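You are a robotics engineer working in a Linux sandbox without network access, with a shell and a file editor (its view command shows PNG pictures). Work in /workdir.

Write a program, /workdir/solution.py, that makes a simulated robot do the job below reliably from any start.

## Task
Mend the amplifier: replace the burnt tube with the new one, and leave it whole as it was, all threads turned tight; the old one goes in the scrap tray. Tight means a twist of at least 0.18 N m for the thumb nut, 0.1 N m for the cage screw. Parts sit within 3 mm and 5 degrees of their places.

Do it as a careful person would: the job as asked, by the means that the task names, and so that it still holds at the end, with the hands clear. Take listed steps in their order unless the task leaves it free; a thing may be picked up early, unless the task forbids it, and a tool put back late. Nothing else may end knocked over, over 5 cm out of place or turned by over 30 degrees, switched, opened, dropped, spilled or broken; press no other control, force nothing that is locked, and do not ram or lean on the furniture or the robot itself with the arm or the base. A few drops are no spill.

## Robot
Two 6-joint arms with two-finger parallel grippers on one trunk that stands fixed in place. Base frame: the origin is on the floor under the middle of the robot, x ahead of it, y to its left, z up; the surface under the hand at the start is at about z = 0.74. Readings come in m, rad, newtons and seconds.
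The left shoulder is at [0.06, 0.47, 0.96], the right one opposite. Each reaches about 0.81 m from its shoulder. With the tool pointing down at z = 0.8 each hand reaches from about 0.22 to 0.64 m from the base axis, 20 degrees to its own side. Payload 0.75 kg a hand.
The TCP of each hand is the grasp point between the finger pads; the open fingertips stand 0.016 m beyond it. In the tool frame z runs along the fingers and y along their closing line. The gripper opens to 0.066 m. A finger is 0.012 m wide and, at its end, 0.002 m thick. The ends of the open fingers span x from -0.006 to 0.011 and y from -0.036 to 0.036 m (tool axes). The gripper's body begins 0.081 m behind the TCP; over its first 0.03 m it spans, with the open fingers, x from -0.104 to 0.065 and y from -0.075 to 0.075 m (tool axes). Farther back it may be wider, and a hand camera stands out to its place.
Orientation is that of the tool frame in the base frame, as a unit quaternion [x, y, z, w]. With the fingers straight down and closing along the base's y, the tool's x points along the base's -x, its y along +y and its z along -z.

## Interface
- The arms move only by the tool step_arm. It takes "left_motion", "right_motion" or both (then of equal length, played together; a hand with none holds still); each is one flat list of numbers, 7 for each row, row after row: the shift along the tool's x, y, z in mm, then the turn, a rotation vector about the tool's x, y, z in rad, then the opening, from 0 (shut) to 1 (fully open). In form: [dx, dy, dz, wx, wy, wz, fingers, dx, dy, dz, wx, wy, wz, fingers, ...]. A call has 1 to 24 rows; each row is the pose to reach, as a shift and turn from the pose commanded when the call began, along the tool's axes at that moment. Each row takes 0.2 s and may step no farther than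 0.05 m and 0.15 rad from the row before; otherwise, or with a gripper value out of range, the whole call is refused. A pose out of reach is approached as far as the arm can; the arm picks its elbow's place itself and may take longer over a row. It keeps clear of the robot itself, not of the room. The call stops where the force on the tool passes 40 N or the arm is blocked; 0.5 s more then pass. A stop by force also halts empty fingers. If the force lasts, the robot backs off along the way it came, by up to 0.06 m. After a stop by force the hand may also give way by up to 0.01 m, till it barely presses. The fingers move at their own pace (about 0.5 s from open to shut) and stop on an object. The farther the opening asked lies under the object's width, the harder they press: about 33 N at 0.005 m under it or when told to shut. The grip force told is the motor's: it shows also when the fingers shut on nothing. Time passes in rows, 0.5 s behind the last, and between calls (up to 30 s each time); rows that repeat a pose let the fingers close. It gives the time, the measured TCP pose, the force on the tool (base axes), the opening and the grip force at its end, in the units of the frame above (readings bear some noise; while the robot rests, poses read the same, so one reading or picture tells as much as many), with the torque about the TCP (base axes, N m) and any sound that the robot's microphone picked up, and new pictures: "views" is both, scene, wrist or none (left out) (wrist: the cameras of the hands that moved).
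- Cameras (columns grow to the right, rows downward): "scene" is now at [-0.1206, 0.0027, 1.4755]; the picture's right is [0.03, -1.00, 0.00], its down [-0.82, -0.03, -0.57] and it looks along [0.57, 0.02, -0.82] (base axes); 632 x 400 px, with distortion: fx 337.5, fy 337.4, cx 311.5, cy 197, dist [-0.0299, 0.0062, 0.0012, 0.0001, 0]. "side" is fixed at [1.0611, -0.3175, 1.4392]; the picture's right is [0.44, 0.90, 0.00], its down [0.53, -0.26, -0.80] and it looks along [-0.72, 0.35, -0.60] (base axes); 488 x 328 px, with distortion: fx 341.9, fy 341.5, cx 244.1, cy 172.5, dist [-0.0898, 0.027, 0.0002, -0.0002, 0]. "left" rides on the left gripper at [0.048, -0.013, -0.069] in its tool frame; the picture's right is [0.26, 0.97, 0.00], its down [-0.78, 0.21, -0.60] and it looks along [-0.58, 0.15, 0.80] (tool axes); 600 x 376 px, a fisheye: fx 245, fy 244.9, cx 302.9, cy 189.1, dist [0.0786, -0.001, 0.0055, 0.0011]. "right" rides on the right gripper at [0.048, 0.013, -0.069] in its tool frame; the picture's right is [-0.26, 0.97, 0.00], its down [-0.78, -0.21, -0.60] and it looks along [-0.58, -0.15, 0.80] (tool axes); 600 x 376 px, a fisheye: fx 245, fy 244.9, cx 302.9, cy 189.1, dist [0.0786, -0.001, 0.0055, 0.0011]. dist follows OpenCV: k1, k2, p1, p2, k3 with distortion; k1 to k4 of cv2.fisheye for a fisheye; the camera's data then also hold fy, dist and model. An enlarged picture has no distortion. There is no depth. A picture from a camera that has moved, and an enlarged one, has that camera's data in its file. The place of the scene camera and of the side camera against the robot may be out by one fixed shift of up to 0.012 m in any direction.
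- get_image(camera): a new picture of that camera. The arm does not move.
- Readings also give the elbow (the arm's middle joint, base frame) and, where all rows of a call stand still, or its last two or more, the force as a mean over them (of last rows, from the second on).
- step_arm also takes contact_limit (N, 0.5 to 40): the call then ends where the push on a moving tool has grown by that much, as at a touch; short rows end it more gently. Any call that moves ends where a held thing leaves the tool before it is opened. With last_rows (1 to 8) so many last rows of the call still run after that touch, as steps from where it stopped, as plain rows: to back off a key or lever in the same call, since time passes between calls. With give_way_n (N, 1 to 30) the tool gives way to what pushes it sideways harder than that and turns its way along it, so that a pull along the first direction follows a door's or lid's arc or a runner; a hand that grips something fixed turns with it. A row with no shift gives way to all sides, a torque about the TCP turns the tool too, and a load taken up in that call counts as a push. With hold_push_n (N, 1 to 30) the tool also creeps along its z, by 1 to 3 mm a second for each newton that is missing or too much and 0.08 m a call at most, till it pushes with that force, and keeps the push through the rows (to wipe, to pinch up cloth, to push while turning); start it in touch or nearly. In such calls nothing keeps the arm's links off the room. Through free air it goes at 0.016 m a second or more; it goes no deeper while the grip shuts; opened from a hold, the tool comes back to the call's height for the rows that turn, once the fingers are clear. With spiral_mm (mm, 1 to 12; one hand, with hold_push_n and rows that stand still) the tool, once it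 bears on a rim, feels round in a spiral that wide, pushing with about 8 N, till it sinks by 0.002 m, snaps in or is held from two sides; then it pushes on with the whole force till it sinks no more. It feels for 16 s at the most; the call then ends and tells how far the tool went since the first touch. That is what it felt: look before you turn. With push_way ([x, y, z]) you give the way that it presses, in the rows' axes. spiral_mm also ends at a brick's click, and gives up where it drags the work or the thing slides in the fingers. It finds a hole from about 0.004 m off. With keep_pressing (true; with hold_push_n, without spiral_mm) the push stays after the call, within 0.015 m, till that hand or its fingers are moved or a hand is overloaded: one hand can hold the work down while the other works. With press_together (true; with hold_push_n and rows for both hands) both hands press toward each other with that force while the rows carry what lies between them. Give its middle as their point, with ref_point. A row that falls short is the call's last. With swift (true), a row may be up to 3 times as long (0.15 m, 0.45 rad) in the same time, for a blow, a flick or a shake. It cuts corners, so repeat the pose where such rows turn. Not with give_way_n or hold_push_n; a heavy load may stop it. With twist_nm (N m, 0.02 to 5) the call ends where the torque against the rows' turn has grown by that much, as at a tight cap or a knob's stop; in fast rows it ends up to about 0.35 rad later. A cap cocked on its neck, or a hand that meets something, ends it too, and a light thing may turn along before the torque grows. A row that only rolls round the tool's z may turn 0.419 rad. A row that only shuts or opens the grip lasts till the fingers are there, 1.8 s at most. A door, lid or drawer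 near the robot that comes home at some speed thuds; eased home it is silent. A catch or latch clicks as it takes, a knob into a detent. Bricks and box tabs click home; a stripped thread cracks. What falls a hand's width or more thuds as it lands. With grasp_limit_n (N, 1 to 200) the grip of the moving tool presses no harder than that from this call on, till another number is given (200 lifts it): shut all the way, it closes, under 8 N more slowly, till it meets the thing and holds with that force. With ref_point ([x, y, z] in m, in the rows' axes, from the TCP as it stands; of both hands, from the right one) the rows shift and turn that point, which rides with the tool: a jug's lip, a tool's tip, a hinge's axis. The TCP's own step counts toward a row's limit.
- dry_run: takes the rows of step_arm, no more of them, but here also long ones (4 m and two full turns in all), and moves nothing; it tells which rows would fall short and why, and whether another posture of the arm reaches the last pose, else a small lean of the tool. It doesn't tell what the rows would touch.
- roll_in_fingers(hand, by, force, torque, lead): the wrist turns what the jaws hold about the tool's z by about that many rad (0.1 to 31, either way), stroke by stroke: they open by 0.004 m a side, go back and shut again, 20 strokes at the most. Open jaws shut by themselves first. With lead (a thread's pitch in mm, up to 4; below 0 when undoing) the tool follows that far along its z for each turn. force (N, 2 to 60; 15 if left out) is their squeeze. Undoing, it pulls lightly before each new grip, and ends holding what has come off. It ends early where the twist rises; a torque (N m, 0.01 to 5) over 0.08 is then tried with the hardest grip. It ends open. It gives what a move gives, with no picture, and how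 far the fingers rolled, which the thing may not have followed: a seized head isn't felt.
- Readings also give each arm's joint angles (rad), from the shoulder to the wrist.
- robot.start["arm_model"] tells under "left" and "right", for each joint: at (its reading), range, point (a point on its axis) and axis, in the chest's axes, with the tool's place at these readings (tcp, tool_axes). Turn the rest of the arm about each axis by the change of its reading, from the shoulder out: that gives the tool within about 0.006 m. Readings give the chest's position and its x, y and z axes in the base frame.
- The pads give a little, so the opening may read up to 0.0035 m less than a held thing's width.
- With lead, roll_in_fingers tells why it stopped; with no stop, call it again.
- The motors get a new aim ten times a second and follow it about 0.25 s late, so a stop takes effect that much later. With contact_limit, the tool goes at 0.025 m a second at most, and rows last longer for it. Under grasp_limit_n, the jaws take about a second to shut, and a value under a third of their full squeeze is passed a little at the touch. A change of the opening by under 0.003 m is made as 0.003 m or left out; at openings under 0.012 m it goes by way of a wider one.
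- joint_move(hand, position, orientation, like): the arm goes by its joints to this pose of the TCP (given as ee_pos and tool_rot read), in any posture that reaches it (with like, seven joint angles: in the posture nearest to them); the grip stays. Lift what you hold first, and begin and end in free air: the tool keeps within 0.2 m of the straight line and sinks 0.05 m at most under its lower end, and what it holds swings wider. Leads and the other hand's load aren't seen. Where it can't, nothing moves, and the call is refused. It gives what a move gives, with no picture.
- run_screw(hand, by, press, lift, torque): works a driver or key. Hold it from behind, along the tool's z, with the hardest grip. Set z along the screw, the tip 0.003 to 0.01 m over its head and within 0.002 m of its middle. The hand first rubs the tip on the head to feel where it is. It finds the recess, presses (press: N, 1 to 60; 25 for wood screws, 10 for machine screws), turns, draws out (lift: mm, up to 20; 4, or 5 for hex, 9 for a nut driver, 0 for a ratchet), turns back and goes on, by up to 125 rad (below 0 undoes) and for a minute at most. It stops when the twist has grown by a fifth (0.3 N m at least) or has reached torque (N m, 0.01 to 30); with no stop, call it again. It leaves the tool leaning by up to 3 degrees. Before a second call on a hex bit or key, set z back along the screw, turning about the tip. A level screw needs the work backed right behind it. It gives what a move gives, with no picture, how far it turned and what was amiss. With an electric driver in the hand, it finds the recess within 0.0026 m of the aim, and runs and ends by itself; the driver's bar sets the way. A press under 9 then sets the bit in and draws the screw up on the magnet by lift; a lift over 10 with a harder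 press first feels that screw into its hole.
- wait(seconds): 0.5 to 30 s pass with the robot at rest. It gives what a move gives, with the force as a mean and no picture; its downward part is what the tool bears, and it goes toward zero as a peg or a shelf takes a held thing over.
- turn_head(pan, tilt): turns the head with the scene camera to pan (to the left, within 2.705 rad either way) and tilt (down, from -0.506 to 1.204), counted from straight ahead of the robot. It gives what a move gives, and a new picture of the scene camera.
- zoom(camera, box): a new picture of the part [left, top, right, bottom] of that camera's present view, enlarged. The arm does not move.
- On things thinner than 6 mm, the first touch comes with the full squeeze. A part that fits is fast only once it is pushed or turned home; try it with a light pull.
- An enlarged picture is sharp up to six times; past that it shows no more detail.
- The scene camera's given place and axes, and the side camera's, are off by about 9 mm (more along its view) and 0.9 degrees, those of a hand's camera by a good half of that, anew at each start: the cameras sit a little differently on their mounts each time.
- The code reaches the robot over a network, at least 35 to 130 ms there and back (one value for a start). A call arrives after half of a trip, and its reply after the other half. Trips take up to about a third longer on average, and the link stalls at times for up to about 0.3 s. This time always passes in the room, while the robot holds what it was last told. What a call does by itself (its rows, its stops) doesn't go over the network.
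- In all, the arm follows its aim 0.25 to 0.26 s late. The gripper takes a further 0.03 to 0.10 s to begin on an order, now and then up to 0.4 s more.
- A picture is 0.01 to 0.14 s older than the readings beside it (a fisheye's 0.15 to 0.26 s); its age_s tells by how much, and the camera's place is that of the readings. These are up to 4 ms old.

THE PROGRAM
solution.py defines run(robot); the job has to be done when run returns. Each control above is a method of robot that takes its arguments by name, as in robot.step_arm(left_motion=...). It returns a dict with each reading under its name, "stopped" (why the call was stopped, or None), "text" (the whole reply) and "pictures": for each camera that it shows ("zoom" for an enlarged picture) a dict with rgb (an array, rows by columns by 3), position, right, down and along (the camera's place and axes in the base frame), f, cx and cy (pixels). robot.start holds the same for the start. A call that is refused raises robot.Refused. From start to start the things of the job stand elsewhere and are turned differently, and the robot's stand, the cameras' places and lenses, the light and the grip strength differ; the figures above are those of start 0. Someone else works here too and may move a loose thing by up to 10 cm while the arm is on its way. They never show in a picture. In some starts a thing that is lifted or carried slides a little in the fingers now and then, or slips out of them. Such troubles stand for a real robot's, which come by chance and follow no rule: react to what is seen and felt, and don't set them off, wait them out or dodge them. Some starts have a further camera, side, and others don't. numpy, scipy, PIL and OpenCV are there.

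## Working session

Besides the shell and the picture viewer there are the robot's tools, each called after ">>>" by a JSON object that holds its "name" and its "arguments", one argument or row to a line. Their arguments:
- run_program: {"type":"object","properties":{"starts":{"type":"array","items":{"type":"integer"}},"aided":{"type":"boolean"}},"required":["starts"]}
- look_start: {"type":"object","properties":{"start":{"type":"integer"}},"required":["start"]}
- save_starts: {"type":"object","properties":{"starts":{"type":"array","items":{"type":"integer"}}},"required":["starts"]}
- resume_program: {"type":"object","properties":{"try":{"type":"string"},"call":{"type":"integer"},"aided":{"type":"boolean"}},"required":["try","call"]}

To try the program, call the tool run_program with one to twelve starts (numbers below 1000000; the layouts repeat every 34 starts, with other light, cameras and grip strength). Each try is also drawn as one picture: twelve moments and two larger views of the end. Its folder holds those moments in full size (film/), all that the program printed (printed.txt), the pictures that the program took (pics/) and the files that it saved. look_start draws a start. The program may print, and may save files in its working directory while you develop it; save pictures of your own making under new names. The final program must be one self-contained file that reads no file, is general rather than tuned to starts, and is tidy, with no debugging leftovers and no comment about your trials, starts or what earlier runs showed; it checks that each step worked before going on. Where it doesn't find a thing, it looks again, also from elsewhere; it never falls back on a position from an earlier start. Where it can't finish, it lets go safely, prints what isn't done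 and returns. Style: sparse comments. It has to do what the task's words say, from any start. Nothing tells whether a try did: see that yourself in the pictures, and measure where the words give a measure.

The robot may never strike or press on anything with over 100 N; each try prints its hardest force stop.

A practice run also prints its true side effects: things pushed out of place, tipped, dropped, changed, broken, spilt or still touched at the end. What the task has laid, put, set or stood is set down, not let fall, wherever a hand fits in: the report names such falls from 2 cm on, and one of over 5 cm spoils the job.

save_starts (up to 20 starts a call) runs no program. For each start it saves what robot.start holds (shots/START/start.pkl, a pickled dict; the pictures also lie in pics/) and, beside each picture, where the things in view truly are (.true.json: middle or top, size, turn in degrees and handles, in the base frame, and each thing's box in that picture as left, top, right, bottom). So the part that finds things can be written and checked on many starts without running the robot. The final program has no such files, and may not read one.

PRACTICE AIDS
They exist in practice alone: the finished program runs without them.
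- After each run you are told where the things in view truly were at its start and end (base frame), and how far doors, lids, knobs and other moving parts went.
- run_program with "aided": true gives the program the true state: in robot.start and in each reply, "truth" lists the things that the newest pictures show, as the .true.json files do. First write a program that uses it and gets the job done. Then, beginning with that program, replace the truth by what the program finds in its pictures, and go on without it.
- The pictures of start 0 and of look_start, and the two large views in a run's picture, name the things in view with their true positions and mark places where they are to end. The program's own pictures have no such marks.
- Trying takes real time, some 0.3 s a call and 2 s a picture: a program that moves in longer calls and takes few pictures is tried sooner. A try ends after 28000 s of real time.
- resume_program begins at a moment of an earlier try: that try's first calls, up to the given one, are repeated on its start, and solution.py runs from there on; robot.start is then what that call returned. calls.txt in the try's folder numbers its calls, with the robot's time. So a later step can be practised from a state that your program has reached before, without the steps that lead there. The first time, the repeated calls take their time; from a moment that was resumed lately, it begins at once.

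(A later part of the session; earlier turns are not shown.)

View /workdir/v/l0.png

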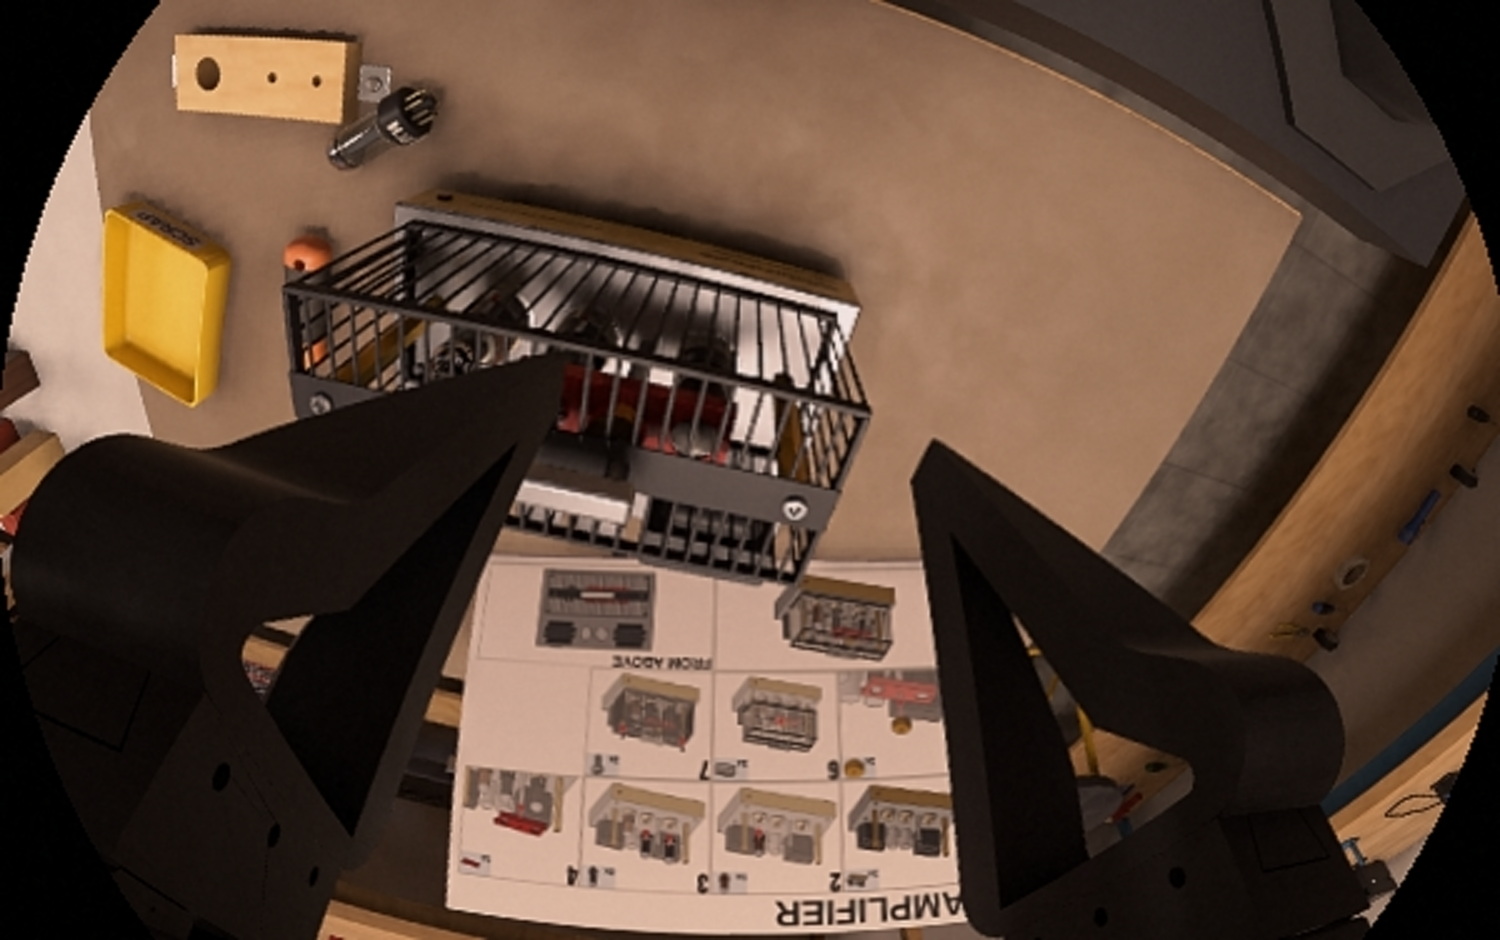

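View /workdir/v/sc0.png

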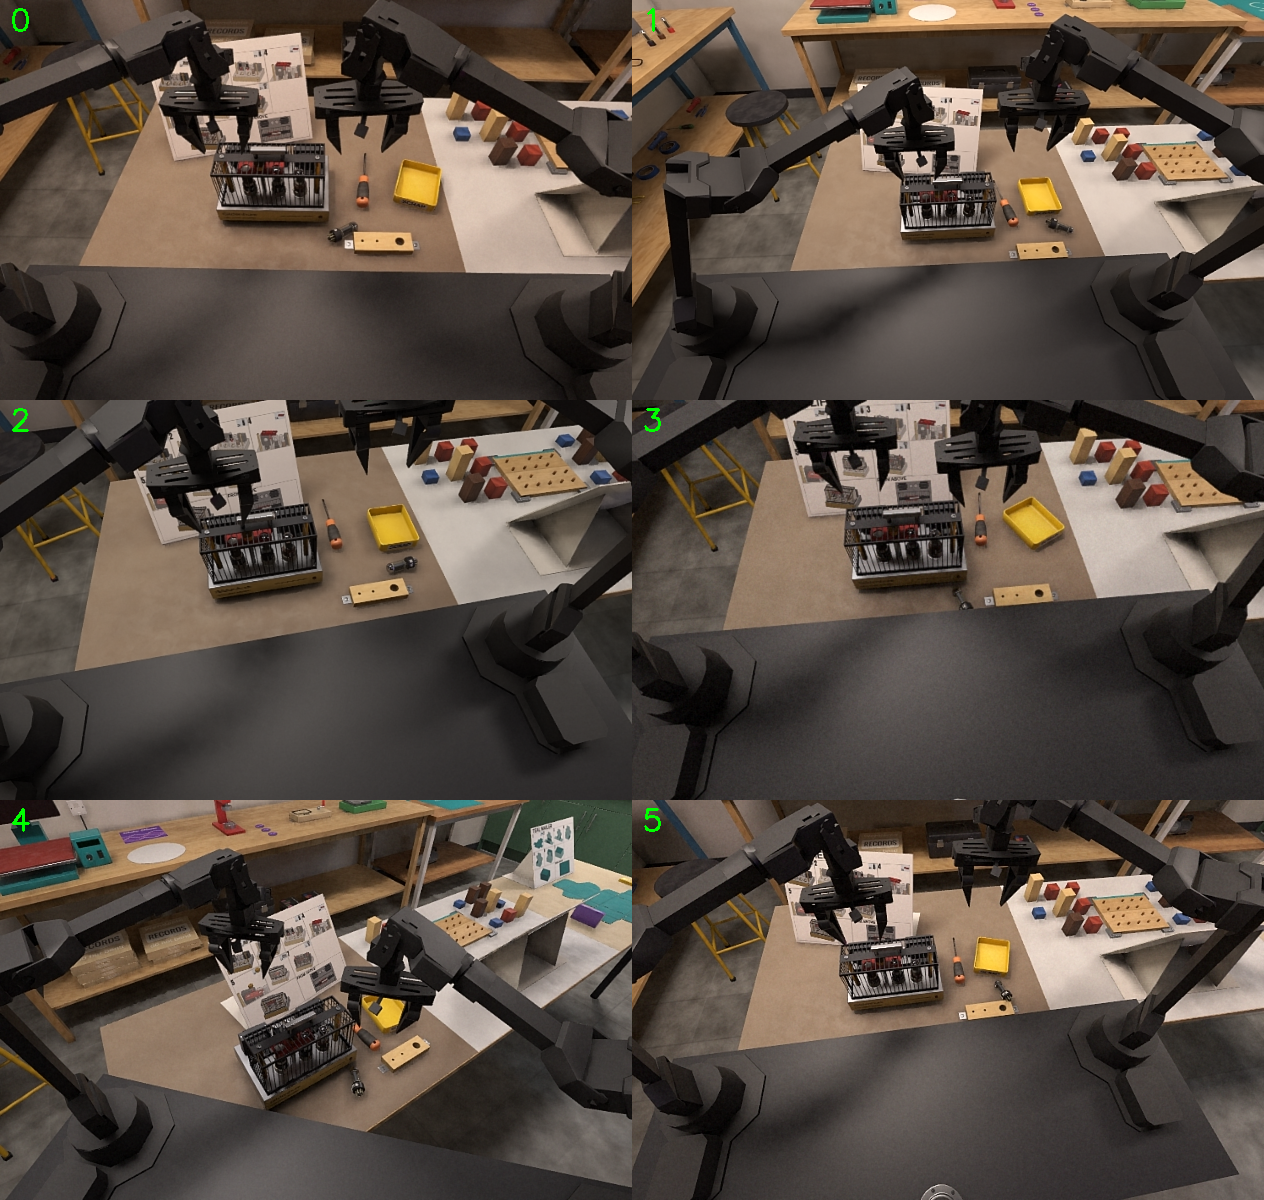

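View /workdir/v/sc6.png

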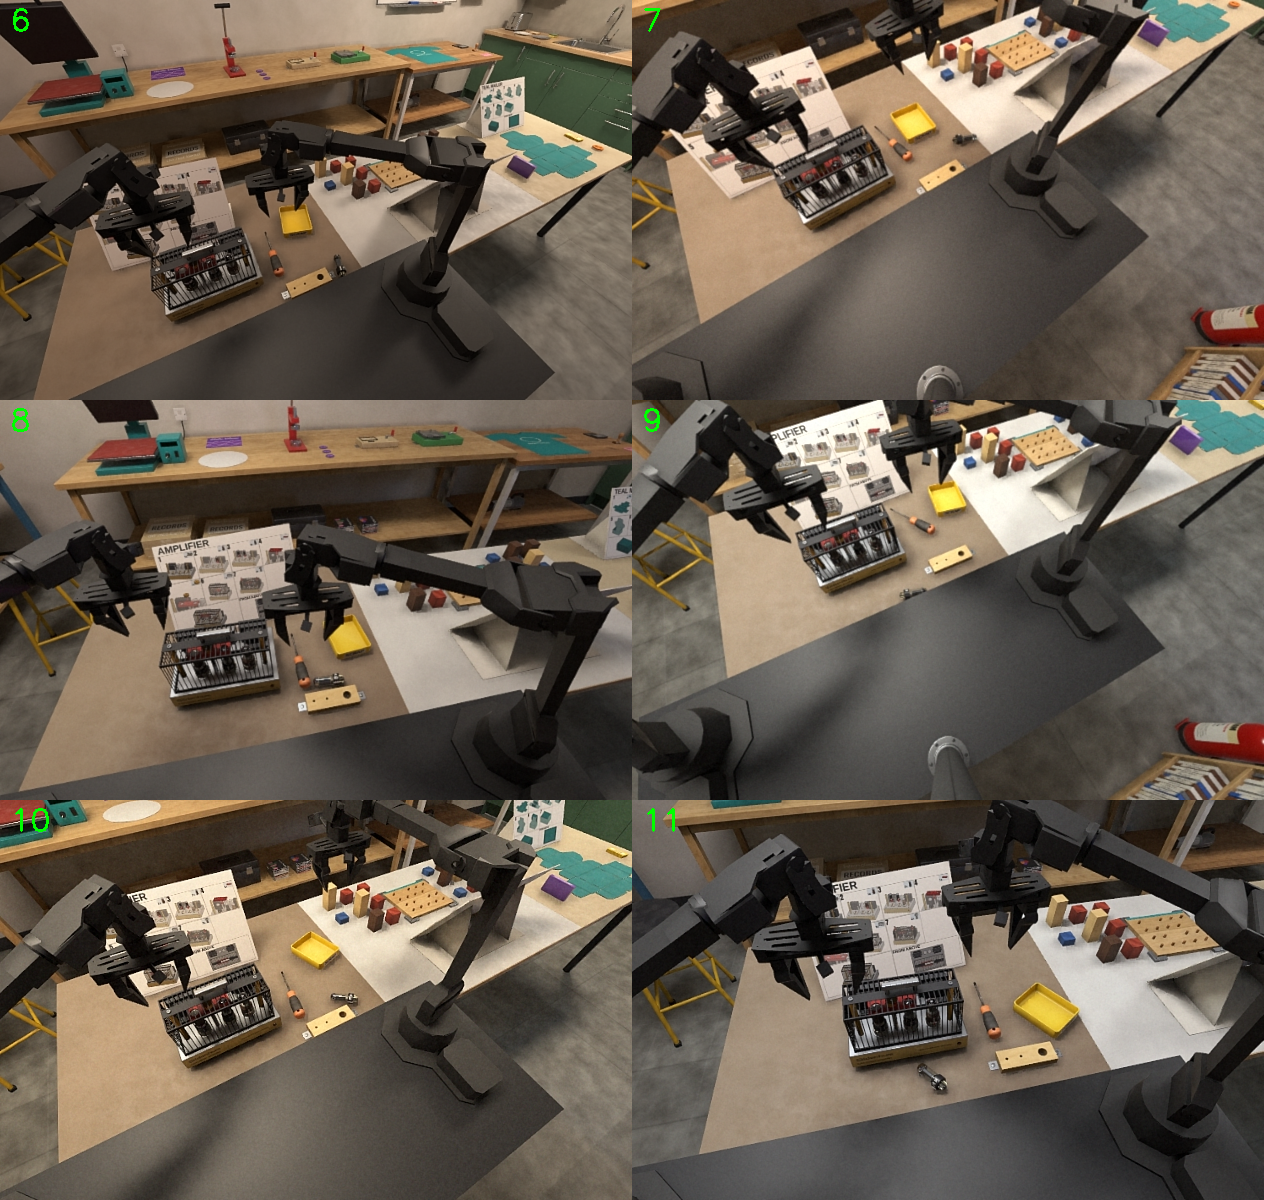

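```bash
cd /workdir; python3 -c "
import json,glob,pickle
for i in range(34):
    T={}
    L=[]
    for f in glob.glob(f'shots/{i}/pics/*.true.json'):
        for t in json.load(open(f))['things']:
            c=tuple(t.get('centre',t.get('top')))
            T[(t['name'],c)]=t
    d=pickle.load(open(f'shots/{i}/start.pkl','rb'))
    s=f'{i} {list(d[\"pictures\"])} chest {d[\"chest position\"]}\n'
    for (n,c),t in sorted(T.items()):
        if n in('scrap',): continue
        s+=f'    {n} {c} {t[\"size\"]} y{t[\"yaw\"]} t{t.get(\"tilt\")}\n'
    if i<4: print(s)
    else:
        print(i, 'side' in d['pictures'], [ (n[:10],c,t['yaw']) for (n,c),t in sorted(T.items()) if n in ('tube power amplifier','cross screwdriver','scrap tray','burnt tube') or (n=='tube' and t['tilt']>10)], sorted(set(n for n,c in T)-{'tube retainer bar','tube cage','rectifier tube','tube','thumb nut','cage screw','burnt tube','scrap','tube power amplifier','cross screwdriver','scrap tray'}))
"
```

```text
0 ['scene', 'right', 'left', 'side'] chest [0.0, -0.0001, 0.96]
    burnt tube (0.409, 0.17, 0.842) [0.033, 0.033, 0.086] y-90.0 t0
    cage screw (0.409, 0.002, 0.916) [0.011, 0.011, 0.016] y-90.0 t0
    cage screw (0.409, 0.218, 0.916) [0.011, 0.011, 0.016] y-90.0 t0
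    cross screwdriver (0.497, -0.129, 0.755) [0.204, 0.034, 0.031] y-6.0 t0
    rectifier tube (0.409, 0.044, 0.838) [0.033, 0.033, 0.078] y-90.0 t0
    scrap tray (0.47, -0.274, 0.756) [0.11, 0.14, 0.032] y-108.0 t0
    thumb nut (0.409, 0.134, 0.893) [0.026, 0.026, 0.016] y-90.0 t0
    tube (0.317, -0.064, 0.755) [0.033, 0.033, 0.086] y11.0 t94
    tube (0.409, 0.098, 0.842) [0.033, 0.033, 0.086] y-90.0 t0
    tube cage (0.409, 0.11, 0.873) [0.252, 0.102, 0.154] y-90.0 t0
    tube power amplifier (0.445, 0.11, 0.829) [0.28, 0.19, 0.178] y-90.0 t0
    tube retainer bar (0.409, 0.134, 0.879) [0.106, 0.038, 0.012] y-90.0 t0

1 ['scene', 'right', 'left', 'side'] chest [0.0, 0.0001, 0.96]
    burnt tube (0.359, 0.02, 0.842) [0.033, 0.033, 0.086] y-90.0 t0
    cage screw (0.359, -0.148, 0.916) [0.011, 0.011, 0.016] y-90.0 t0
    cage screw (0.359, 0.068, 0.916) [0.011, 0.011, 0.016] y-90.0 t0
    cross screwdriver (0.432, -0.232, 0.755) [0.204, 0.034, 0.031] y10.0 t0
    leaflet (0.673, 0.041, 0.873) [0.42, 0.193, 0.265] y-99.0 t0
    rectifier tube (0.359, -0.106, 0.838) [0.033, 0.033, 0.078] y-90.0 t0
    scrap tray (0.442, -0.354, 0.756) [0.11, 0.14, 0.032] y-88.0 t0
    thumb nut (0.359, -0.016, 0.893) [0.026, 0.026, 0.016] y-90.0 t0
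    tube (0.321, -0.388, 0.755) [0.033, 0.033, 0.086] y-48.0 t94
    tube (0.359, -0.052, 0.842) [0.033, 0.033, 0.086] y-90.0 t0
    tube cage (0.359, -0.04, 0.873) [0.252, 0.102, 0.154] y-90.0 t0
    tube power amplifier (0.395, -0.04, 0.829) [0.28, 0.19, 0.178] y-90.0 t0
    tube retainer bar (0.359, -0.016, 0.879) [0.106, 0.038, 0.012] y-90.0 t0

2 ['scene', 'right', 'left', 'side'] chest [0.0001, 0.0001, 0.96]
    burnt tube (0.409, 0.07, 0.842) [0.033, 0.033, 0.086] y-90.0 t0
    cage screw (0.409, 0.118, 0.916) [0.011, 0.011, 0.016] y-90.0 t0
    rectifier tube (0.409, -0.056, 0.838) [0.033, 0.033, 0.078] y-90.0 t0
    thumb nut (0.409, 0.034, 0.893) [0.026, 0.026, 0.016] y-90.0 t0
    tube (0.358, -0.345, 0.755) [0.033, 0.033, 0.086] y163.0 t94
    tube (0.409, -0.002, 0.842) [0.033, 0.033, 0.086] y-90.0 t0
    tube cage (0.409, 0.01, 0.873) [0.252, 0.102, 0.154] y-90.0 t0
    tube power amplifier (0.445, 0.01, 0.829) [0.28, 0.19, 0.178] y-90.0 t0
    tube retainer bar (0.409, 0.034, 0.879) [0.106, 0.038, 0.012] y-90.0 t0

3 ['scene', 'right', 'left', 'side'] chest [-0.0, 0.0002, 0.9599]
    burnt tube (0.359, 0.12, 0.842) [0.033, 0.033, 0.086] y-90.0 t0
    cage screw (0.359, -0.048, 0.916) [0.011, 0.011, 0.016] y-90.0 t0
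    cage screw (0.359, 0.168, 0.916) [0.011, 0.011, 0.016] y-90.0 t0
    cross screwdriver (0.506, -0.144, 0.755) [0.204, 0.034, 0.031] y-7.0 t0
    leaflet (0.655, 0.138, 0.873) [0.42, 0.193, 0.265] y-90.0 t0
    rectifier tube (0.359, -0.006, 0.838) [0.033, 0.033, 0.078] y-90.0 t0
    scrap tray (0.466, -0.286, 0.756) [0.11, 0.14, 0.032] y-62.0 t0
    thumb nut (0.359, 0.084, 0.893) [0.026, 0.026, 0.016] y-90.0 t0
    tube (0.235, -0.061, 0.755) [0.033, 0.033, 0.086] y88.0 t94
    tube (0.359, 0.048, 0.842) [0.033, 0.033, 0.086] y-90.0 t0
    tube cage (0.359, 0.06, 0.873) [0.252, 0.102, 0.154] y-90.0 t0
    tube power amplifier (0.395, 0.06, 0.829) [0.28, 0.19, 0.178] y-90.0 t0
    tube retainer bar (0.359, 0.084, 0.879) [0.106, 0.038, 0.012] y-90.0 t0

4 True [('burnt tube', (0.31, 0.197, 0.842), -45.0), ('cross scre', (0.525, 0.034, 0.755), 48.0), ('scrap tray', (0.609, -0.059, 0.756), -55.0), ('tube', (0.339, 0.005, 0.755), 88.0), ('tube power', (0.378, 0.18, 0.829), -45.0)] ['leaflet']
5 True [('burnt tube', (0.359, 0.12, 0.842), -90.0), ('cross scre', (0.453, -0.147, 0.755), -3.0), ('scrap tray', (0.44, -0.265, 0.756), -108.0), ('tube', (0.297, -0.267, 0.758), -8.0), ('tube power', (0.395, 0.06, 0.829), -90.0)] []
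6 True [('burnt tube', (0.359, 0.12, 0.842), -90.0), ('cross scre', (0.405, -0.142, 0.755), -4.0), ('scrap tray', (0.5, -0.272, 0.756), -104.0), ('tube', (0.251, -0.329, 0.755), -104.0), ('tube power', (0.395, 0.06, 0.829), -90.0)] []
7 True [('burnt tube', (0.359, 0.02, 0.842), -90.0), ('cross scre', (0.453, -0.246, 0.755), 8.0), ('scrap tray', (0.48, -0.35, 0.756), -93.0), ('tube', (0.321, -0.457, 0.755), -41.0), ('tube power', (0.395, -0.04, 0.829), -90.0)] ['leaflet']
8 True [('burnt tube', (0.409, 0.17, 0.842), -90.0), ('cross scre', (0.44, -0.093, 0.755), 3.0), ('scrap tray', (0.488, -0.255, 0.756), -84.0), ('tube', (0.345, -0.164, 0.755), -1.0), ('tube power', (0.445, 0.11, 0.829), -90.0)] ['leaflet']
9 True [('burnt tube', (0.409, 0.07, 0.842), -90.0), ('cross scre', (0.506, -0.21, 0.755), 29.0), ('tube', (0.227, -0.098, 0.755), -34.0), ('tube power', (0.445, 0.01, 0.829), -90.0)] []
10 True [('burnt tube', (0.359, 0.02, 0.842), -90.0), ('cross scre', (0.396, -0.254, 0.755), -9.0), ('scrap tray', (0.521, -0.415, 0.756), -70.0), ('tube', (0.292, -0.389, 0.755), -19.0), ('tube power', (0.395, -0.04, 0.829), -90.0)] ['medium diffuser block', 'short diffuser block', 'tall diffuser block']
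11 True [('burnt tube', (0.409, 0.02, 0.842), -90.0), ('cross scre', (0.46, -0.255, 0.755), 0.0), ('scrap tray', (0.414, -0.411, 0.756), -58.0), ('tube', (0.284, -0.078, 0.755), 104.0), ('tube power', (0.445, -0.04, 0.829), -90.0)] []
12 True [('burnt tube', (0.409, 0.07, 0.842), -90.0), ('cross scre', (0.464, -0.204, 0.755), 10.0), ('scrap tray', (0.507, -0.362, 0.756), -111.0), ('tube', (0.274, -0.127, 0.755), -114.0), ('tube power', (0.445, 0.01, 0.829), -90.0)] []
13 True [('burnt tube', (0.359, 0.12, 0.842), -90.0), ('cross scre', (0.472, -0.178, 0.755), -21.0), ('scrap tray', (0.478, -0.328, 0.756), -68.0), ('tube', (0.294, -0.343, 0.755), 71.0), ('tube power', (0.395, 0.06, 0.829), -90.0)] ['leaflet']
14 True [('burnt tube', (0.459, 0.12, 0.842), -90.0), ('cross scre', (0.529, -0.148, 0.755), 0.0), ('scrap tray', (0.575, -0.272, 0.756), -108.0), ('tube', (0.388, -0.091, 0.755), 53.0), ('tube power', (0.495, 0.06, 0.829), -90.0)] ['leaflet']
15 True [('burnt tube', (0.459, 0.17, 0.842), -90.0), ('cross scre', (0.516, -0.078, 0.755), -6.0), ('tube power', (0.495, 0.11, 0.829), -90.0)] []
16 True [('burnt tube', (0.359, 0.12, 0.842), -90.0), ('cross scre', (0.523, -0.145, 0.755), -8.0), ('scrap tray', (0.498, -0.292, 0.756), -91.0), ('tube', (0.358, -0.355, 0.755), -57.0), ('tube power', (0.395, 0.06, 0.829), -90.0)] []
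17 True [('burnt tube', (0.409, 0.07, 0.842), -90.0), ('cross scre', (0.438, -0.215, 0.755), -15.0), ('scrap tray', (0.507, -0.367, 0.756), -100.0), ('tube', (0.379, -0.359, 0.755), -6.0), ('tube power', (0.445, 0.01, 0.829), -90.0)] ['leaflet']
18 True [('burnt tube', (0.359, 0.02, 0.842), -90.0), ('cross scre', (0.418, -0.268, 0.755), -4.0), ('scrap tray', (0.47, -0.396, 0.756), -77.0), ('tube', (0.336, -0.348, 0.755), 165.0), ('tube power', (0.395, -0.04, 0.829), -90.0)] []
19 True [('burnt tube', (0.409, 0.07, 0.842), -90.0), ('cross scre', (0.445, -0.214, 0.755), 4.0), ('scrap tray', (0.469, -0.36, 0.756), -92.0), ('tube', (0.358, -0.361, 0.755), 5.0), ('tube power', (0.445, 0.01, 0.829), -90.0)] ['leaflet']
20 True [('burnt tube', (0.359, 0.12, 0.842), -90.0), ('cross scre', (0.478, -0.132, 0.755), 2.0), ('scrap tray', (0.441, -0.322, 0.756), -108.0), ('tube', (0.32, -0.17, 0.755), 139.0), ('tube power', (0.395, 0.06, 0.829), -90.0)] []
21 True [('burnt tube', (0.359, 0.12, 0.842), -90.0), ('cross scre', (0.471, -0.171, 0.755), 18.0), ('scrap tray', (0.416, -0.297, 0.756), -94.0), ('tube', (0.298, -0.224, 0.758), -5.0), ('tube power', (0.395, 0.06, 0.829), -90.0)] []
22 True [('burnt tube', (0.359, 0.12, 0.842), -90.0), ('cross scre', (0.45, -0.161, 0.755), -19.0), ('scrap tray', (0.505, -0.319, 0.756), -118.0), ('tube', (0.332, -0.195, 0.755), -90.0), ('tube power', (0.395, 0.06, 0.829), -90.0)] ['leaflet']
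23 True [('burnt tube', (0.409, 0.07, 0.842), -90.0), ('cross scre', (0.474, -0.192, 0.755), -11.0), ('scrap tray', (0.498, -0.338, 0.756), -101.0), ('tube', (0.296, -0.1, 0.755), -3.0), ('tube power', (0.445, 0.01, 0.829), -90.0)] ['leaflet']
24 True [('burnt tube', (0.359, 0.12, 0.842), -90.0), ('cross scre', (0.393, -0.162, 0.755), -3.0), ('scrap tray', (0.48, -0.324, 0.756), -110.0), ('tube', (0.326, -0.276, 0.755), -23.0), ('tube power', (0.395, 0.06, 0.829), -90.0)] ['leaflet']
25 True [('burnt tube', (0.409, 0.17, 0.842), -90.0), ('cross scre', (0.456, -0.099, 0.755), -5.0), ('scrap tray', (0.468, -0.228, 0.756), -128.0), ('tube', (0.256, 0.062, 0.755), -5.0), ('tube power', (0.445, 0.11, 0.829), -90.0)] []
26 True [('burnt tube', (0.359, 0.12, 0.842), -90.0), ('cross scre', (0.416, -0.138, 0.755), 5.0), ('scrap tray', (0.464, -0.303, 0.756), -104.0), ('tube', (0.298, -0.247, 0.755), 58.0), ('tube power', (0.395, 0.06, 0.829), -90.0)] ['leaflet']
27 True [('burnt tube', (0.359, 0.12, 0.842), -90.0), ('cross scre', (0.419, -0.137, 0.755), 8.0), ('scrap tray', (0.405, -0.283, 0.756), 161.0), ('tube', (0.226, -0.018, 0.755), 40.0), ('tube power', (0.395, 0.06, 0.829), -90.0)] ['leaflet']
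28 True [('burnt tube', (0.359, 0.12, 0.842), -90.0), ('cross scre', (0.468, -0.152, 0.755), 0.0), ('scrap tray', (0.453, -0.279, 0.756), -69.0), ('tube', (0.306, -0.232, 0.755), -6.0), ('tube power', (0.395, 0.06, 0.829), -90.0)] []
29 True [('burnt tube', (0.359, 0.02, 0.842), -90.0), ('cross scre', (0.399, -0.243, 0.755), -10.0), ('scrap tray', (0.456, -0.401, 0.756), -78.0), ('tube', (0.295, -0.419, 0.755), -66.0), ('tube power', (0.395, -0.04, 0.829), -90.0)] []
30 True [('burnt tube', (0.359, 0.12, 0.842), -90.0), ('cross scre', (0.458, -0.167, 0.755), -12.0), ('scrap tray', (0.526, -0.313, 0.756), -89.0), ('tube', (0.302, -0.24, 0.755), -13.0), ('tube power', (0.395, 0.06, 0.829), -90.0)] ['leaflet']
31 True [('burnt tube', (0.31, 0.197, 0.842), -45.0), ('cross scre', (0.562, 0.045, 0.755), 43.0), ('tube', (0.385, -0.03, 0.755), -86.0), ('tube power', (0.378, 0.18, 0.829), -45.0)] ['leaflet']
32 True [('burnt tube', (0.359, 0.12, 0.842), -90.0), ('cross scre', (0.435, -0.151, 0.755), -12.0), ('scrap tray', (0.523, -0.266, 0.756), -94.0), ('tube', (0.282, -0.215, 0.756), 121.0), ('tube power', (0.395, 0.06, 0.829), -90.0)] ['leaflet']
33 True [('burnt tube', (0.409, 0.17, 0.842), -90.0), ('cross scre', (0.443, -0.084, 0.755), 6.0), ('scrap tray', (0.534, -0.267, 0.756), -105.0), ('tube', (0.348, -0.182, 0.755), 125.0), ('tube power', (0.445, 0.11, 0.829), -90.0)] []
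```

```bash
cd /workdir; cat > solution.py <<'EOF'
import os, sys, numpy as np, cv2
from scipy.spatial.transform import Rotation as R

def run(robot):
    print(os.getcwd(), os.listdir('.'), sys.path, __file__ if '__file__' in globals() else None)
    print([m for m in dir(robot) if not m.startswith('_')])
    print(robot.start.keys())
    print(robot.start.get('truth'))
    for cam,box in [('scene',[205,130,335,230]),('scene',[320,210,425,276]),('scene',[340,140,450,220]),('left',[170,215,400,376]),('left',[60,0,190,80]),('left',[100,70,360,240]),('side',[220,120,350,250]),('side',[140,175,240,290])]:
        r=robot.zoom(camera=cam,box=box)
        p=r['pictures']['zoom']
        print(cam,box,{k:(v if k!='rgb' else v.shape) for k,v in p.items()}, r['text'], r.keys())
EOF
```

```text
(no output)
```

>>> {"name": "run_program", "arguments": {
  "starts": [0],
  "aided": true
}}

```text
start 0: the program ran to its end; ended at 0 s after 8 calls; force stops 0; side effects: none; picture: runs/003_start0/film.png
truly, at the start (base frame, m): tube retainer bar middle [0.409, 0.134, 0.879], turned -90.0 degrees; tube cage middle [0.409, 0.11, 0.873], turned -90.0 degrees; rectifier tube middle [0.409, 0.044, 0.838], turned -90.0 degrees; tube middle [0.409, 0.098, 0.842], turned -90.0 degrees; tube middle [0.317, -0.064, 0.755], turned 11.0 degrees; thumb nut middle [0.409, 0.134, 0.893], turned -90.0 degrees; cage screw middle [0.409, 0.218, 0.916], turned -90.0 degrees; cage screw middle [0.409, 0.002, 0.916], turned -90.0 degrees; burnt tube middle [0.409, 0.17, 0.842], turned -90.0 degrees; scrap top [0.47, -0.274, 0.744], turned -108.0 degrees; tube power amplifier middle [0.445, 0.11, 0.829], turned -90.0 degrees; cross screwdriver middle [0.497, -0.129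, 0.755], turned -6.0 degrees; scrap tray middle [0.47, -0.274, 0.756], turned -108.0 degrees
truly, at the end (base frame, m): tube retainer bar middle [0.409, 0.134, 0.879], turned -90.0 degrees; tube cage middle [0.409, 0.11, 0.873], turned -90.0 degrees; rectifier tube middle [0.409, 0.044, 0.838], turned -90.0 degrees; tube middle [0.409, 0.098, 0.842], turned -90.0 degrees; tube middle [0.317, -0.064, 0.755], turned 11.0 degrees; thumb nut middle [0.409, 0.134, 0.893], turned -90.0 degrees; cage screw middle [0.409, 0.218, 0.916], turned -90.0 degrees; cage screw middle [0.409, 0.002, 0.916], turned -90.0 degrees; burnt tube middle [0.409, 0.17, 0.842], turned -90.0 degrees; scrap top [0.47, -0.274, 0.744], turned -108.0 degrees; tube power amplifier middle [0.445, 0.11, 0.829], turned -90.0 degrees; cross screwdriver middle [0.497, -0.129, 0.755], turned -6.0 degrees; scrap tray middle [0.47, -0.274, 0.756], turned -108.0 degrees
,  1.4755]), 'right': array([ 0.031 , -0.9995,  0.    ]), 'down': array([-0.8177, -0.0253, -0.575 ]), 'along': array([ 0.5748,  0.0178, -0.8181]), 'f': 1658.9, 'cx': -96.6, 'cy': 282.2, 'age_s': 0.125, 'rgb': (396, 632, 3)} 4.92 times; it has an f, cx and cy of its own dict_keys(['stopped', 'text', '4.92 times; it has an f, cx and cy of its own', 'truth', 'pictures'])
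left [170, 215, 400, 376] {'position': array([0.2639, 0.1559, 1.1259]), 'right': array([-0.2558,  0.9667,  0.0096]), 'down': array([0.78  , 0.2004, 0.5927]), 'along': array([ 0.5711,  0.1591, -0.8053]), 'f': 503.4, 'cx': 353.1, 'cy': 24.7, 'age_s': 0.169, 'rgb': (600, 600, 3)} 2.05 times; it has an f, cx and cy of its own dict_keys(['stopped', 'text', '2.05 times; it has an f, cx and cy of its own', 'truth', 'pictures'])
left [60, 0, 190, 80] {'position': array([0.2638, 0.1559, 1.1259]), 'right': array([-0.2557,  0.9667,  0.0094]), 'down': array([0.7802, 0.2006, 0.5924]), 'along': array([ 0.5708,  0.1589, -0.8055]), 'f': 364.5, 'cx': 781.4, 'cy': 781.4, 'age_s': 0.173, 'rgb': (600, 600, 3)} 1.49 times; it has an f, cx and cy of its own dict_keys(['stopped', 'text', '1.49 times; it has an f, cx and cy of its own', 'truth', 'pictures'])
left [100, 70, 360, 240] {'position': array([0.2638, 0.1559, 1.1259]), 'right': array([-0.2557,  0.9667,  0.0093]), 'down': array([0.7804, 0.2007, 0.5922]), 'along': array([ 0.5706,  0.1587, -0.8057]), 'f': 448.0, 'cx': 487.1, 'cy': 385.5, 'age_s': 0.166, 'rgb': (600, 600, 3)} 1.83 times; it has an f, cx and cy of its own dict_keys(['stopped', 'text', '1.83 times; it has an f, cx and cy of its own', 'truth', 'pictures'])
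side [220, 120, 350, 250] {'position': array([ 1.0611, -0.3175,  1.4392]), 'right': array([0.4407, 0.8977, 0.    ]), 'down': array([ 0.5344, -0.2624, -0.8035]), 'along': array([-0.7213,  0.3541, -0.5953]), 'f': 849.4, 'cx': 140.7, 'cy': 132.0, 'age_s': 0.101, 'rgb': (327, 488, 3)} 2.48 times; it has an f, cx and cy of its own dict_keys(['stopped', 'text', '2.48 times; it has an f, cx and cy of its own', 'truth', 'pictures'])
side [140, 175, 240, 290] {'position': array([ 1.0611, -0.3175,  1.4392]), 'right': array([0.4407, 0.8977, 0.    ]), 'down': array([ 0.5344, -0.2624, -0.8035]), 'along': array([-0.7213,  0.3541, -0.5953]), 'f': 955.1, 'cx': 397.6, 'cy': -7.2, 'age_s': 0.118, 'rgb': (327, 488, 3)} 2.79 times; it has an f, cx and cy of its own dict_keys(['stopped', 'text', '2.79 times; it has an f, cx and cy of its own', 'truth', 'pictures'])
```

```bash
cd /workdir; ls -R runs/003_start0; head -c 2500 runs/003_start0/printed.txt; cat runs/003_start0/calls.txt; ls runs
```

```text
runs/003_start0:
calls.txt
film
film.png
pics
printed.txt
solution.py

runs/003_start0/film:
00_0s.png
01_0s.png
02_0s.png
03_0s.png
04_0s.png
05_0s.png
06_0s.png
07_0s.png
08_0s.png
09_0s.png
10_0s.png
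11_0s.png

runs/003_start0/pics:
000_left.json
000_left.png
000_right.json
000_right.png
000_scene.json
000_scene.png
000_side.json
000_side.png
001_zoom.json
001_zoom.png
002_zoom.json
002_zoom.png
003_zoom.json
003_zoom.png
004_zoom.json
004_zoom.png
005_zoom.json
005_zoom.png
006_zoom.json
006_zoom.png
007_zoom.json
007_zoom.png
008_zoom.json
008_zoom.png
['Refused', 'start']
dict_keys(['stopped', 'text', 'clock', 'left_ee_pos', 'left_tool_rot', 'left_ft_force', 'left_moment', 'left_gripper_width', 'left_grip_force', 'left_joint angles', 'left_elbow', 'right_ee_pos', 'right_tool_rot', 'right_ft_force', 'right_moment', 'right_gripper_width', 'right_grip_force', 'right_joint angles', 'right_elbow', 'chest position', 'chest axes', 'head pan, tilt', 'truth', 'pictures', 'arm_model'])
[{'name': 'tube retainer bar', 'centre': [0.409, 0.134, 0.879], 'size': [0.106, 0.038, 0.012], 'yaw': -90.0, 'tilt': 0, 'foot_top_z': [0.873, 0.885]}, {'name': 'tube cage', 'centre': [0.409, 0.11, 0.873], 'size': [0.252, 0.102, 0.154], 'yaw': -90.0, 'tilt': 0, 'foot_top_z': [0.796, 0.95]}, {'name': 'rectifier tube', 'centre': [0.409, 0.044, 0.838], 'size': [0.033, 0.033, 0.078], 'yaw': -90.0, 'tilt': 0, 'foot_top_z': [0.799, 0.877]}, {'name': 'tube', 'centre': [0.409, 0.098, 0.842], 'size': [0.033, 0.033, 0.086], 'yaw': -90.0, 'tilt': 0, 'foot_top_z': [0.799, 0.885]}, {'name': 'tube', 'centre': [0.317, -0.064, 0.755], 'size': [0.033, 0.033, 0.086], 'yaw': 11.0, 'tilt': 94, 'foot_top_z': [0.733, 0.778]}, {'name': 'thumb nut', 'centre': [0.409, 0.134, 0.893], 'size': [0.026, 0.026, 0.016], 'yaw': -90.0, 'tilt': 0, 'foot_top_z': [0.885, 0.901]}, {'name': 'cage screw', 'centre': [0.409, 0.218, 0.916], 'size': [0.011, 0.011, 0.016], 'yaw': -90.0, 'tilt': 0, 'foot_top_z': [0.908, 0.924]}, {'name':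 'cage screw', 'centre': [0.409, 0.002, 0.916], 'size': [0.011, 0.011, 0.016], 'yaw': -90.0, 'tilt': 0, 'foot_top_z': [0.908, 0.924]}, {'name': 'burnt tube', 'centre': [0.409, 0.17, 0.842], 'size': [0.033, 0.033, 0.086], 'yaw': -90.0, 'tilt': 0, 'foot_top_z': [0.799, 0.885]}, {'name': 'scrap', 'top': [0.47, -0.274, 0.744], 'size': [0.104, 0.134], 'yaw': -108.0}, {'name': 'tube power amplifier', 'centre': [0.445, 0.11, 0.829], 'size': [0.28, 0.19, 0.178], 'yaw': -90.0, 'tilt': 0, 'foot_top_z': [0.74, 0.918]}, {'name': 'cross screwdriver', 'centre': [0.497, -0.129, 0.755], 'size': 1 0.1 s zoom
2 0.1 s zoom
3 0.2 s zoom
4 0.2 s zoom
5 0.3 s zoom
6 0.3 s zoom
7 0.4 s zoom
8 0.4 s zoom
003_start0
```

```bash
cd /workdir; cat > mont.py <<'EOF'
import sys, cv2, numpy as np
def mont(files, out, cols=2, scale=1.0, gamma=1.0):
    ims=[cv2.imread(f) if isinstance(f,str) else f for f in files]
    if scale!=1: ims=[cv2.resize(i,None,fx=scale,fy=scale,interpolation=cv2.INTER_AREA if scale<1 else cv2.INTER_CUBIC) for i in ims]
    if gamma!=1: ims=[(255*(i/255.)**gamma).astype(np.uint8) for i in ims]
    h=max(i.shape[0] for i in ims); w=max(i.shape[1] for i in ims)
    cols=min(cols,len(ims)); rows=(len(ims)+cols-1)//cols
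    M=np.zeros((rows*h,cols*w,3),np.uint8)
    for k,i in enumerate(ims):
        if i.ndim==2: i=cv2.cvtColor(i,cv2.COLOR_GRAY2BGR)
        i=i.copy()
        if isinstance(files[k],str): cv2.putText(i,files[k].split('/')[-1][:-4],(5,15),0,0.5,(0,255,0),1)
        M[k//cols*h:k//cols*h+i.shape[0],k%cols*w:k%cols*w+i.shape[1]]=i
    cv2.imwrite(out,M)
if __name__=='__main__':
    mont(sys.argv[5:],sys.argv[1],int(sys.argv[2]),float(sys.argv[3]),float(sys.argv[4]))
EOF
p=runs/003_start0/pics; python3 mont.py v/a.png 2 1.2 0.8 $p/001_zoom.png $p/002_zoom.png $p/003_zoom.png $p/007_zoom.png;  python3 mont.py v/b.png 1 2 0.9 $p/004_zoom.png
```

```text
(no output)
```

View /workdir/v/a.png

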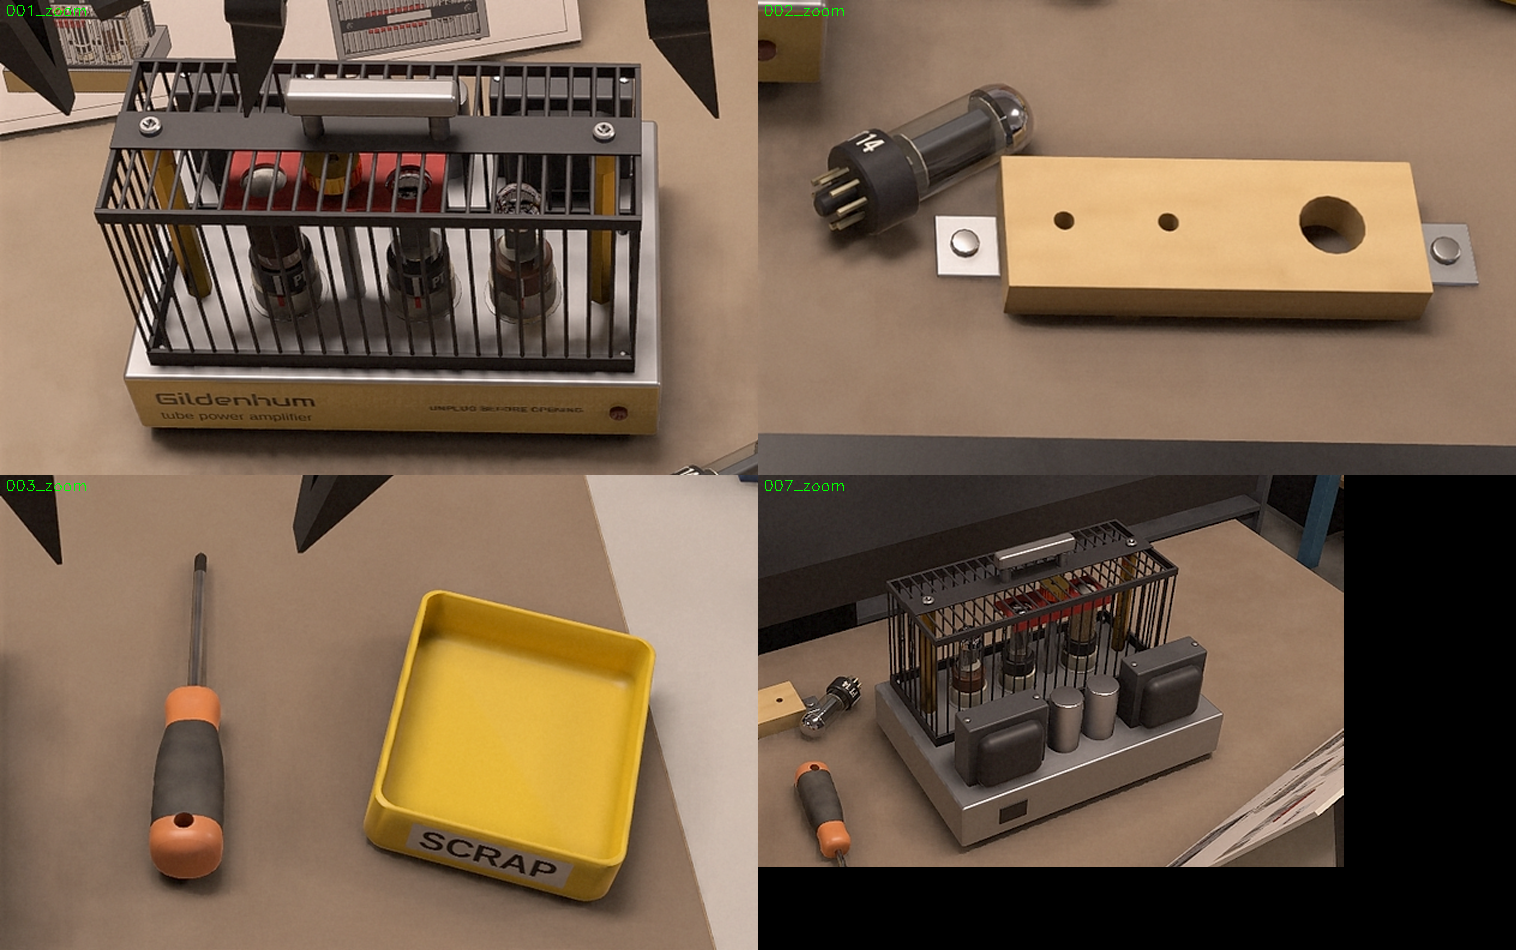

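View /workdir/v/b.png

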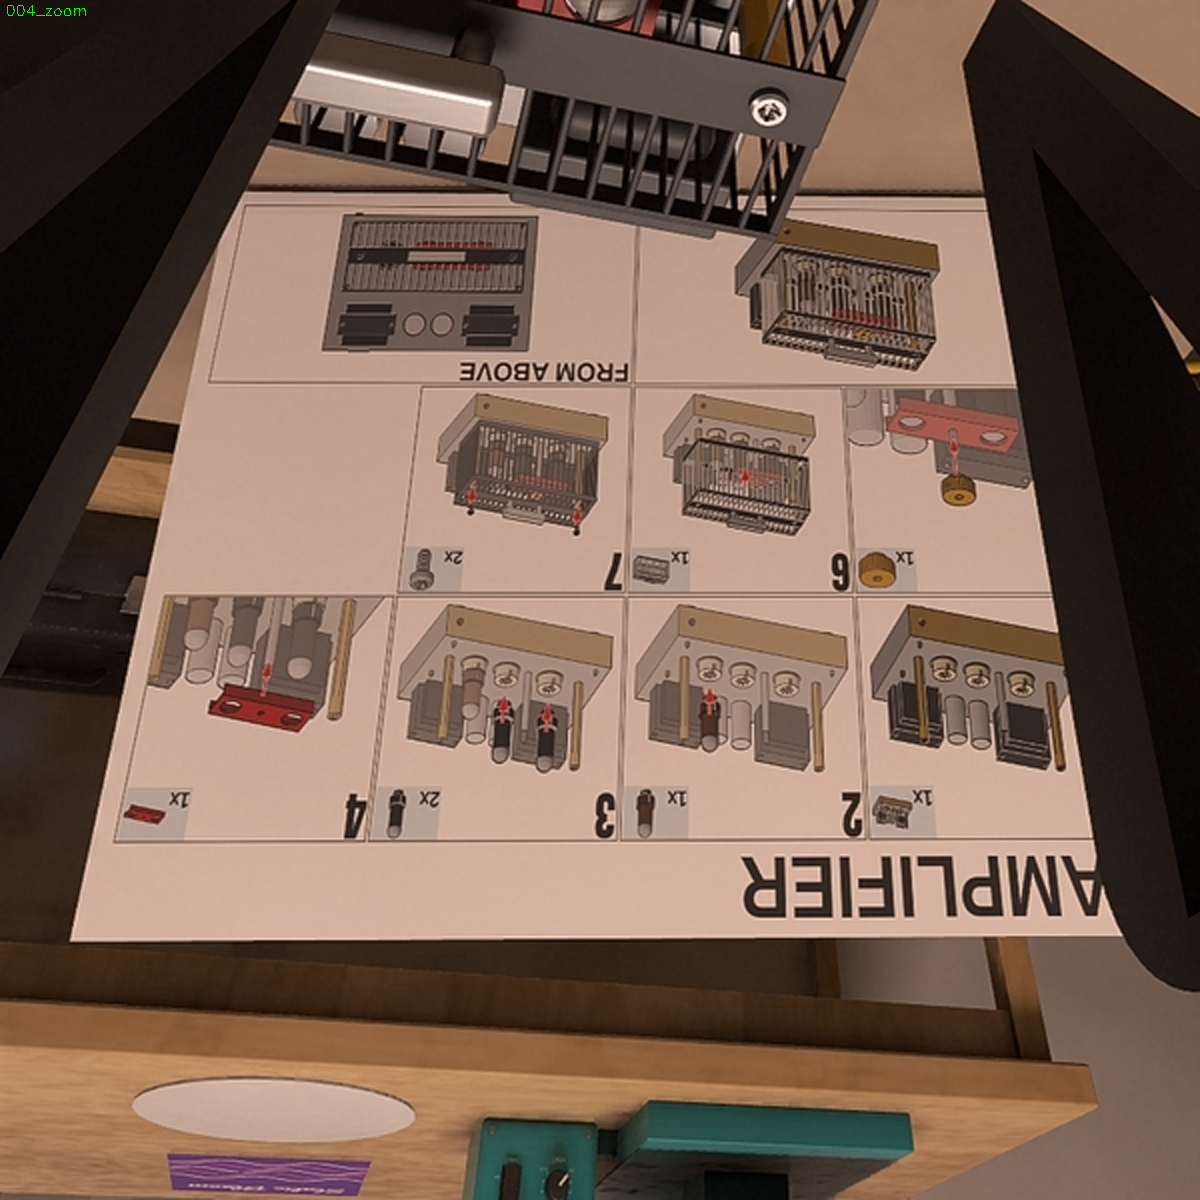

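```bash
cd /workdir; mkdir -p dev; cat > dev/base.py <<'EOF'
import numpy as np, cv2, pickle, time
from scipy.spatial.transform import Rotation as Rot
np.set_printoptions(precision=4,suppress=True,linewidth=170)
DOWN=np.diag([-1.,1,-1])
def rv(v): return Rot.from_rotvec(np.asarray(v,float)).as_matrix()
def logm(R): return Rot.from_matrix(R).as_rotvec()
def T(R=np.eye(3),p=(0,0,0)):
    M=np.eye(4); M[:3,:3]=R; M[:3,3]=p; return M
def inv(M):
    return T(M[:3,:3].T,-M[:3,:3].T@M[:3,3])
def pose(r,h): return T(Rot.from_quat(r[h+'_tool_rot']).as_matrix(),r[h+'_ee_pos'])
def down(yaw=0,tilt=(0,0,0)): return rv(tilt)@rv([0,0,yaw])@DOWN
class Rec:
    def __init__(s,robot):
        s.robot=robot; s.log=[('start',{},robot.start)]; s.last=robot.start; s.Refused=robot.Refused; s.start=robot.start
    def __getattr__(s,name):
        def f(**kw):
            r=getattr(s.robot,name)(**kw)
            s.log.append((name,kw,r))
            if 'left_ee_pos' in r: s.last=r
            return r
        return f
    def save(s,fn='log.pkl'): pickle.dump(s.log,open(fn,'wb'))
def rows_to(A,B,grip,step=0.03,turn=0.12,hold=0):
    D=inv(A)@B; w=logm(D[:3,:3]); p=D[:3,3]
    n=int(max(1,np.ceil(np.linalg.norm(p)/step),np.ceil(np.linalg.norm(w)/turn)))
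    return [T(rv(w*k/n),p*k/n) for k in range(1,n+1)]
def flat(Ds,grip):
    out=[]
    for D in Ds: out+=[*(D[:3,3]*1000),*logm(D[:3,:3]),grip]
    return [float(x) for x in out]
class Hand:
    def __init__(s,rb,h):
        s.rb=rb; s.h=h; s.cmd=pose(rb.last,h); s.grip=1.0
    def go(s,B,step=0.03,turn=0.12,**kw):
        Ds=rows_to(s.cmd,B,s.grip,step,turn); A=s.cmd
        while Ds:
            c,Ds=Ds[:24],Ds[24:]
            r=s.rb.step_arm(**{s.h+'_motion':flat([inv(s.cmd)@A@D for D in c],s.grip)},**kw)
            s.cmd=A@c[-1]
        return r
    def now(s): return pose(s.rb.last,s.h)
    def err(s):
        n=s.now(); return np.r_[(n[:3,3]-s.cmd[:3,3])*1000,np.degrees(logm(n[:3,:3]@s.cmd[:3,:3].T))]
EOF
cat > solution.py <<'EOF'
import sys; sys.path.insert(0,'/workdir/dev')
from base import *
def run(robot):
    rb=Rec(robot); L=Hand(rb,'left'); Rr=Hand(rb,'right')
    try:
        r=Rr.go(T(down(0.6),[0.3,-0.35,1.05])); print(r['text'],Rr.err())
        r=rb.dry_run(left_motion=[0,0,0,0,0,0,1, -100,-200,100,0,0,0,1,-300,-300,100,0,0,0,1]); print(r['text'])
        r=rb.joint_move(hand='left',position=[0.35,0.2,1.05],orientation=[0,1,0,0]); print(r['text']); L.cmd=T(DOWN,[0.35,0.2,1.05]); print(L.err())
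        for ax in range(3):
            for d in [1]*6+[-1]*12+[1]*6:
                B=L.cmd.copy(); B[ax,3]+=d*0.001
                r=L.go(B); print(ax,d,r['clock'],np.array(r['left_ee_pos']),L.err().round(1),r['left_joint angles'],r['left_ft_force'])
        r=rb.wait(seconds=3); print(r['text'],L.err())
        rng=np.random.default_rng(0)
        for h,H,other in (('left',L,Rr),('right',Rr,L)):
            for k in range(24):
                if h=='left': p=[rng.uniform(0.3,0.46),rng.uniform(0.06,0.3),rng.uniform(1.0,1.08)]; yaw=rng.uniform(-2.0,0.8)
                else: p=[rng.uniform(0.3,0.42),rng.uniform(-0.2,-0.03),rng.uniform(1.0,1.06)]; yaw=rng.uniform(0,2.2)
                tilt=np.r_[rng.normal(0,0.15,2),0]
                r=H.go(T(down(yaw,tilt),p)); print(h,k,r['stopped'],H.err().round(1),r[h+'_ft_force'])
                r=rb.wait(seconds=0.5)
                rb.get_image(camera=h)
            if h=='left': L.go(T(down(-0.6),[0.3,0.4,1.05]))
    finally: rb.save()
EOF
```

```text
(no output)
```

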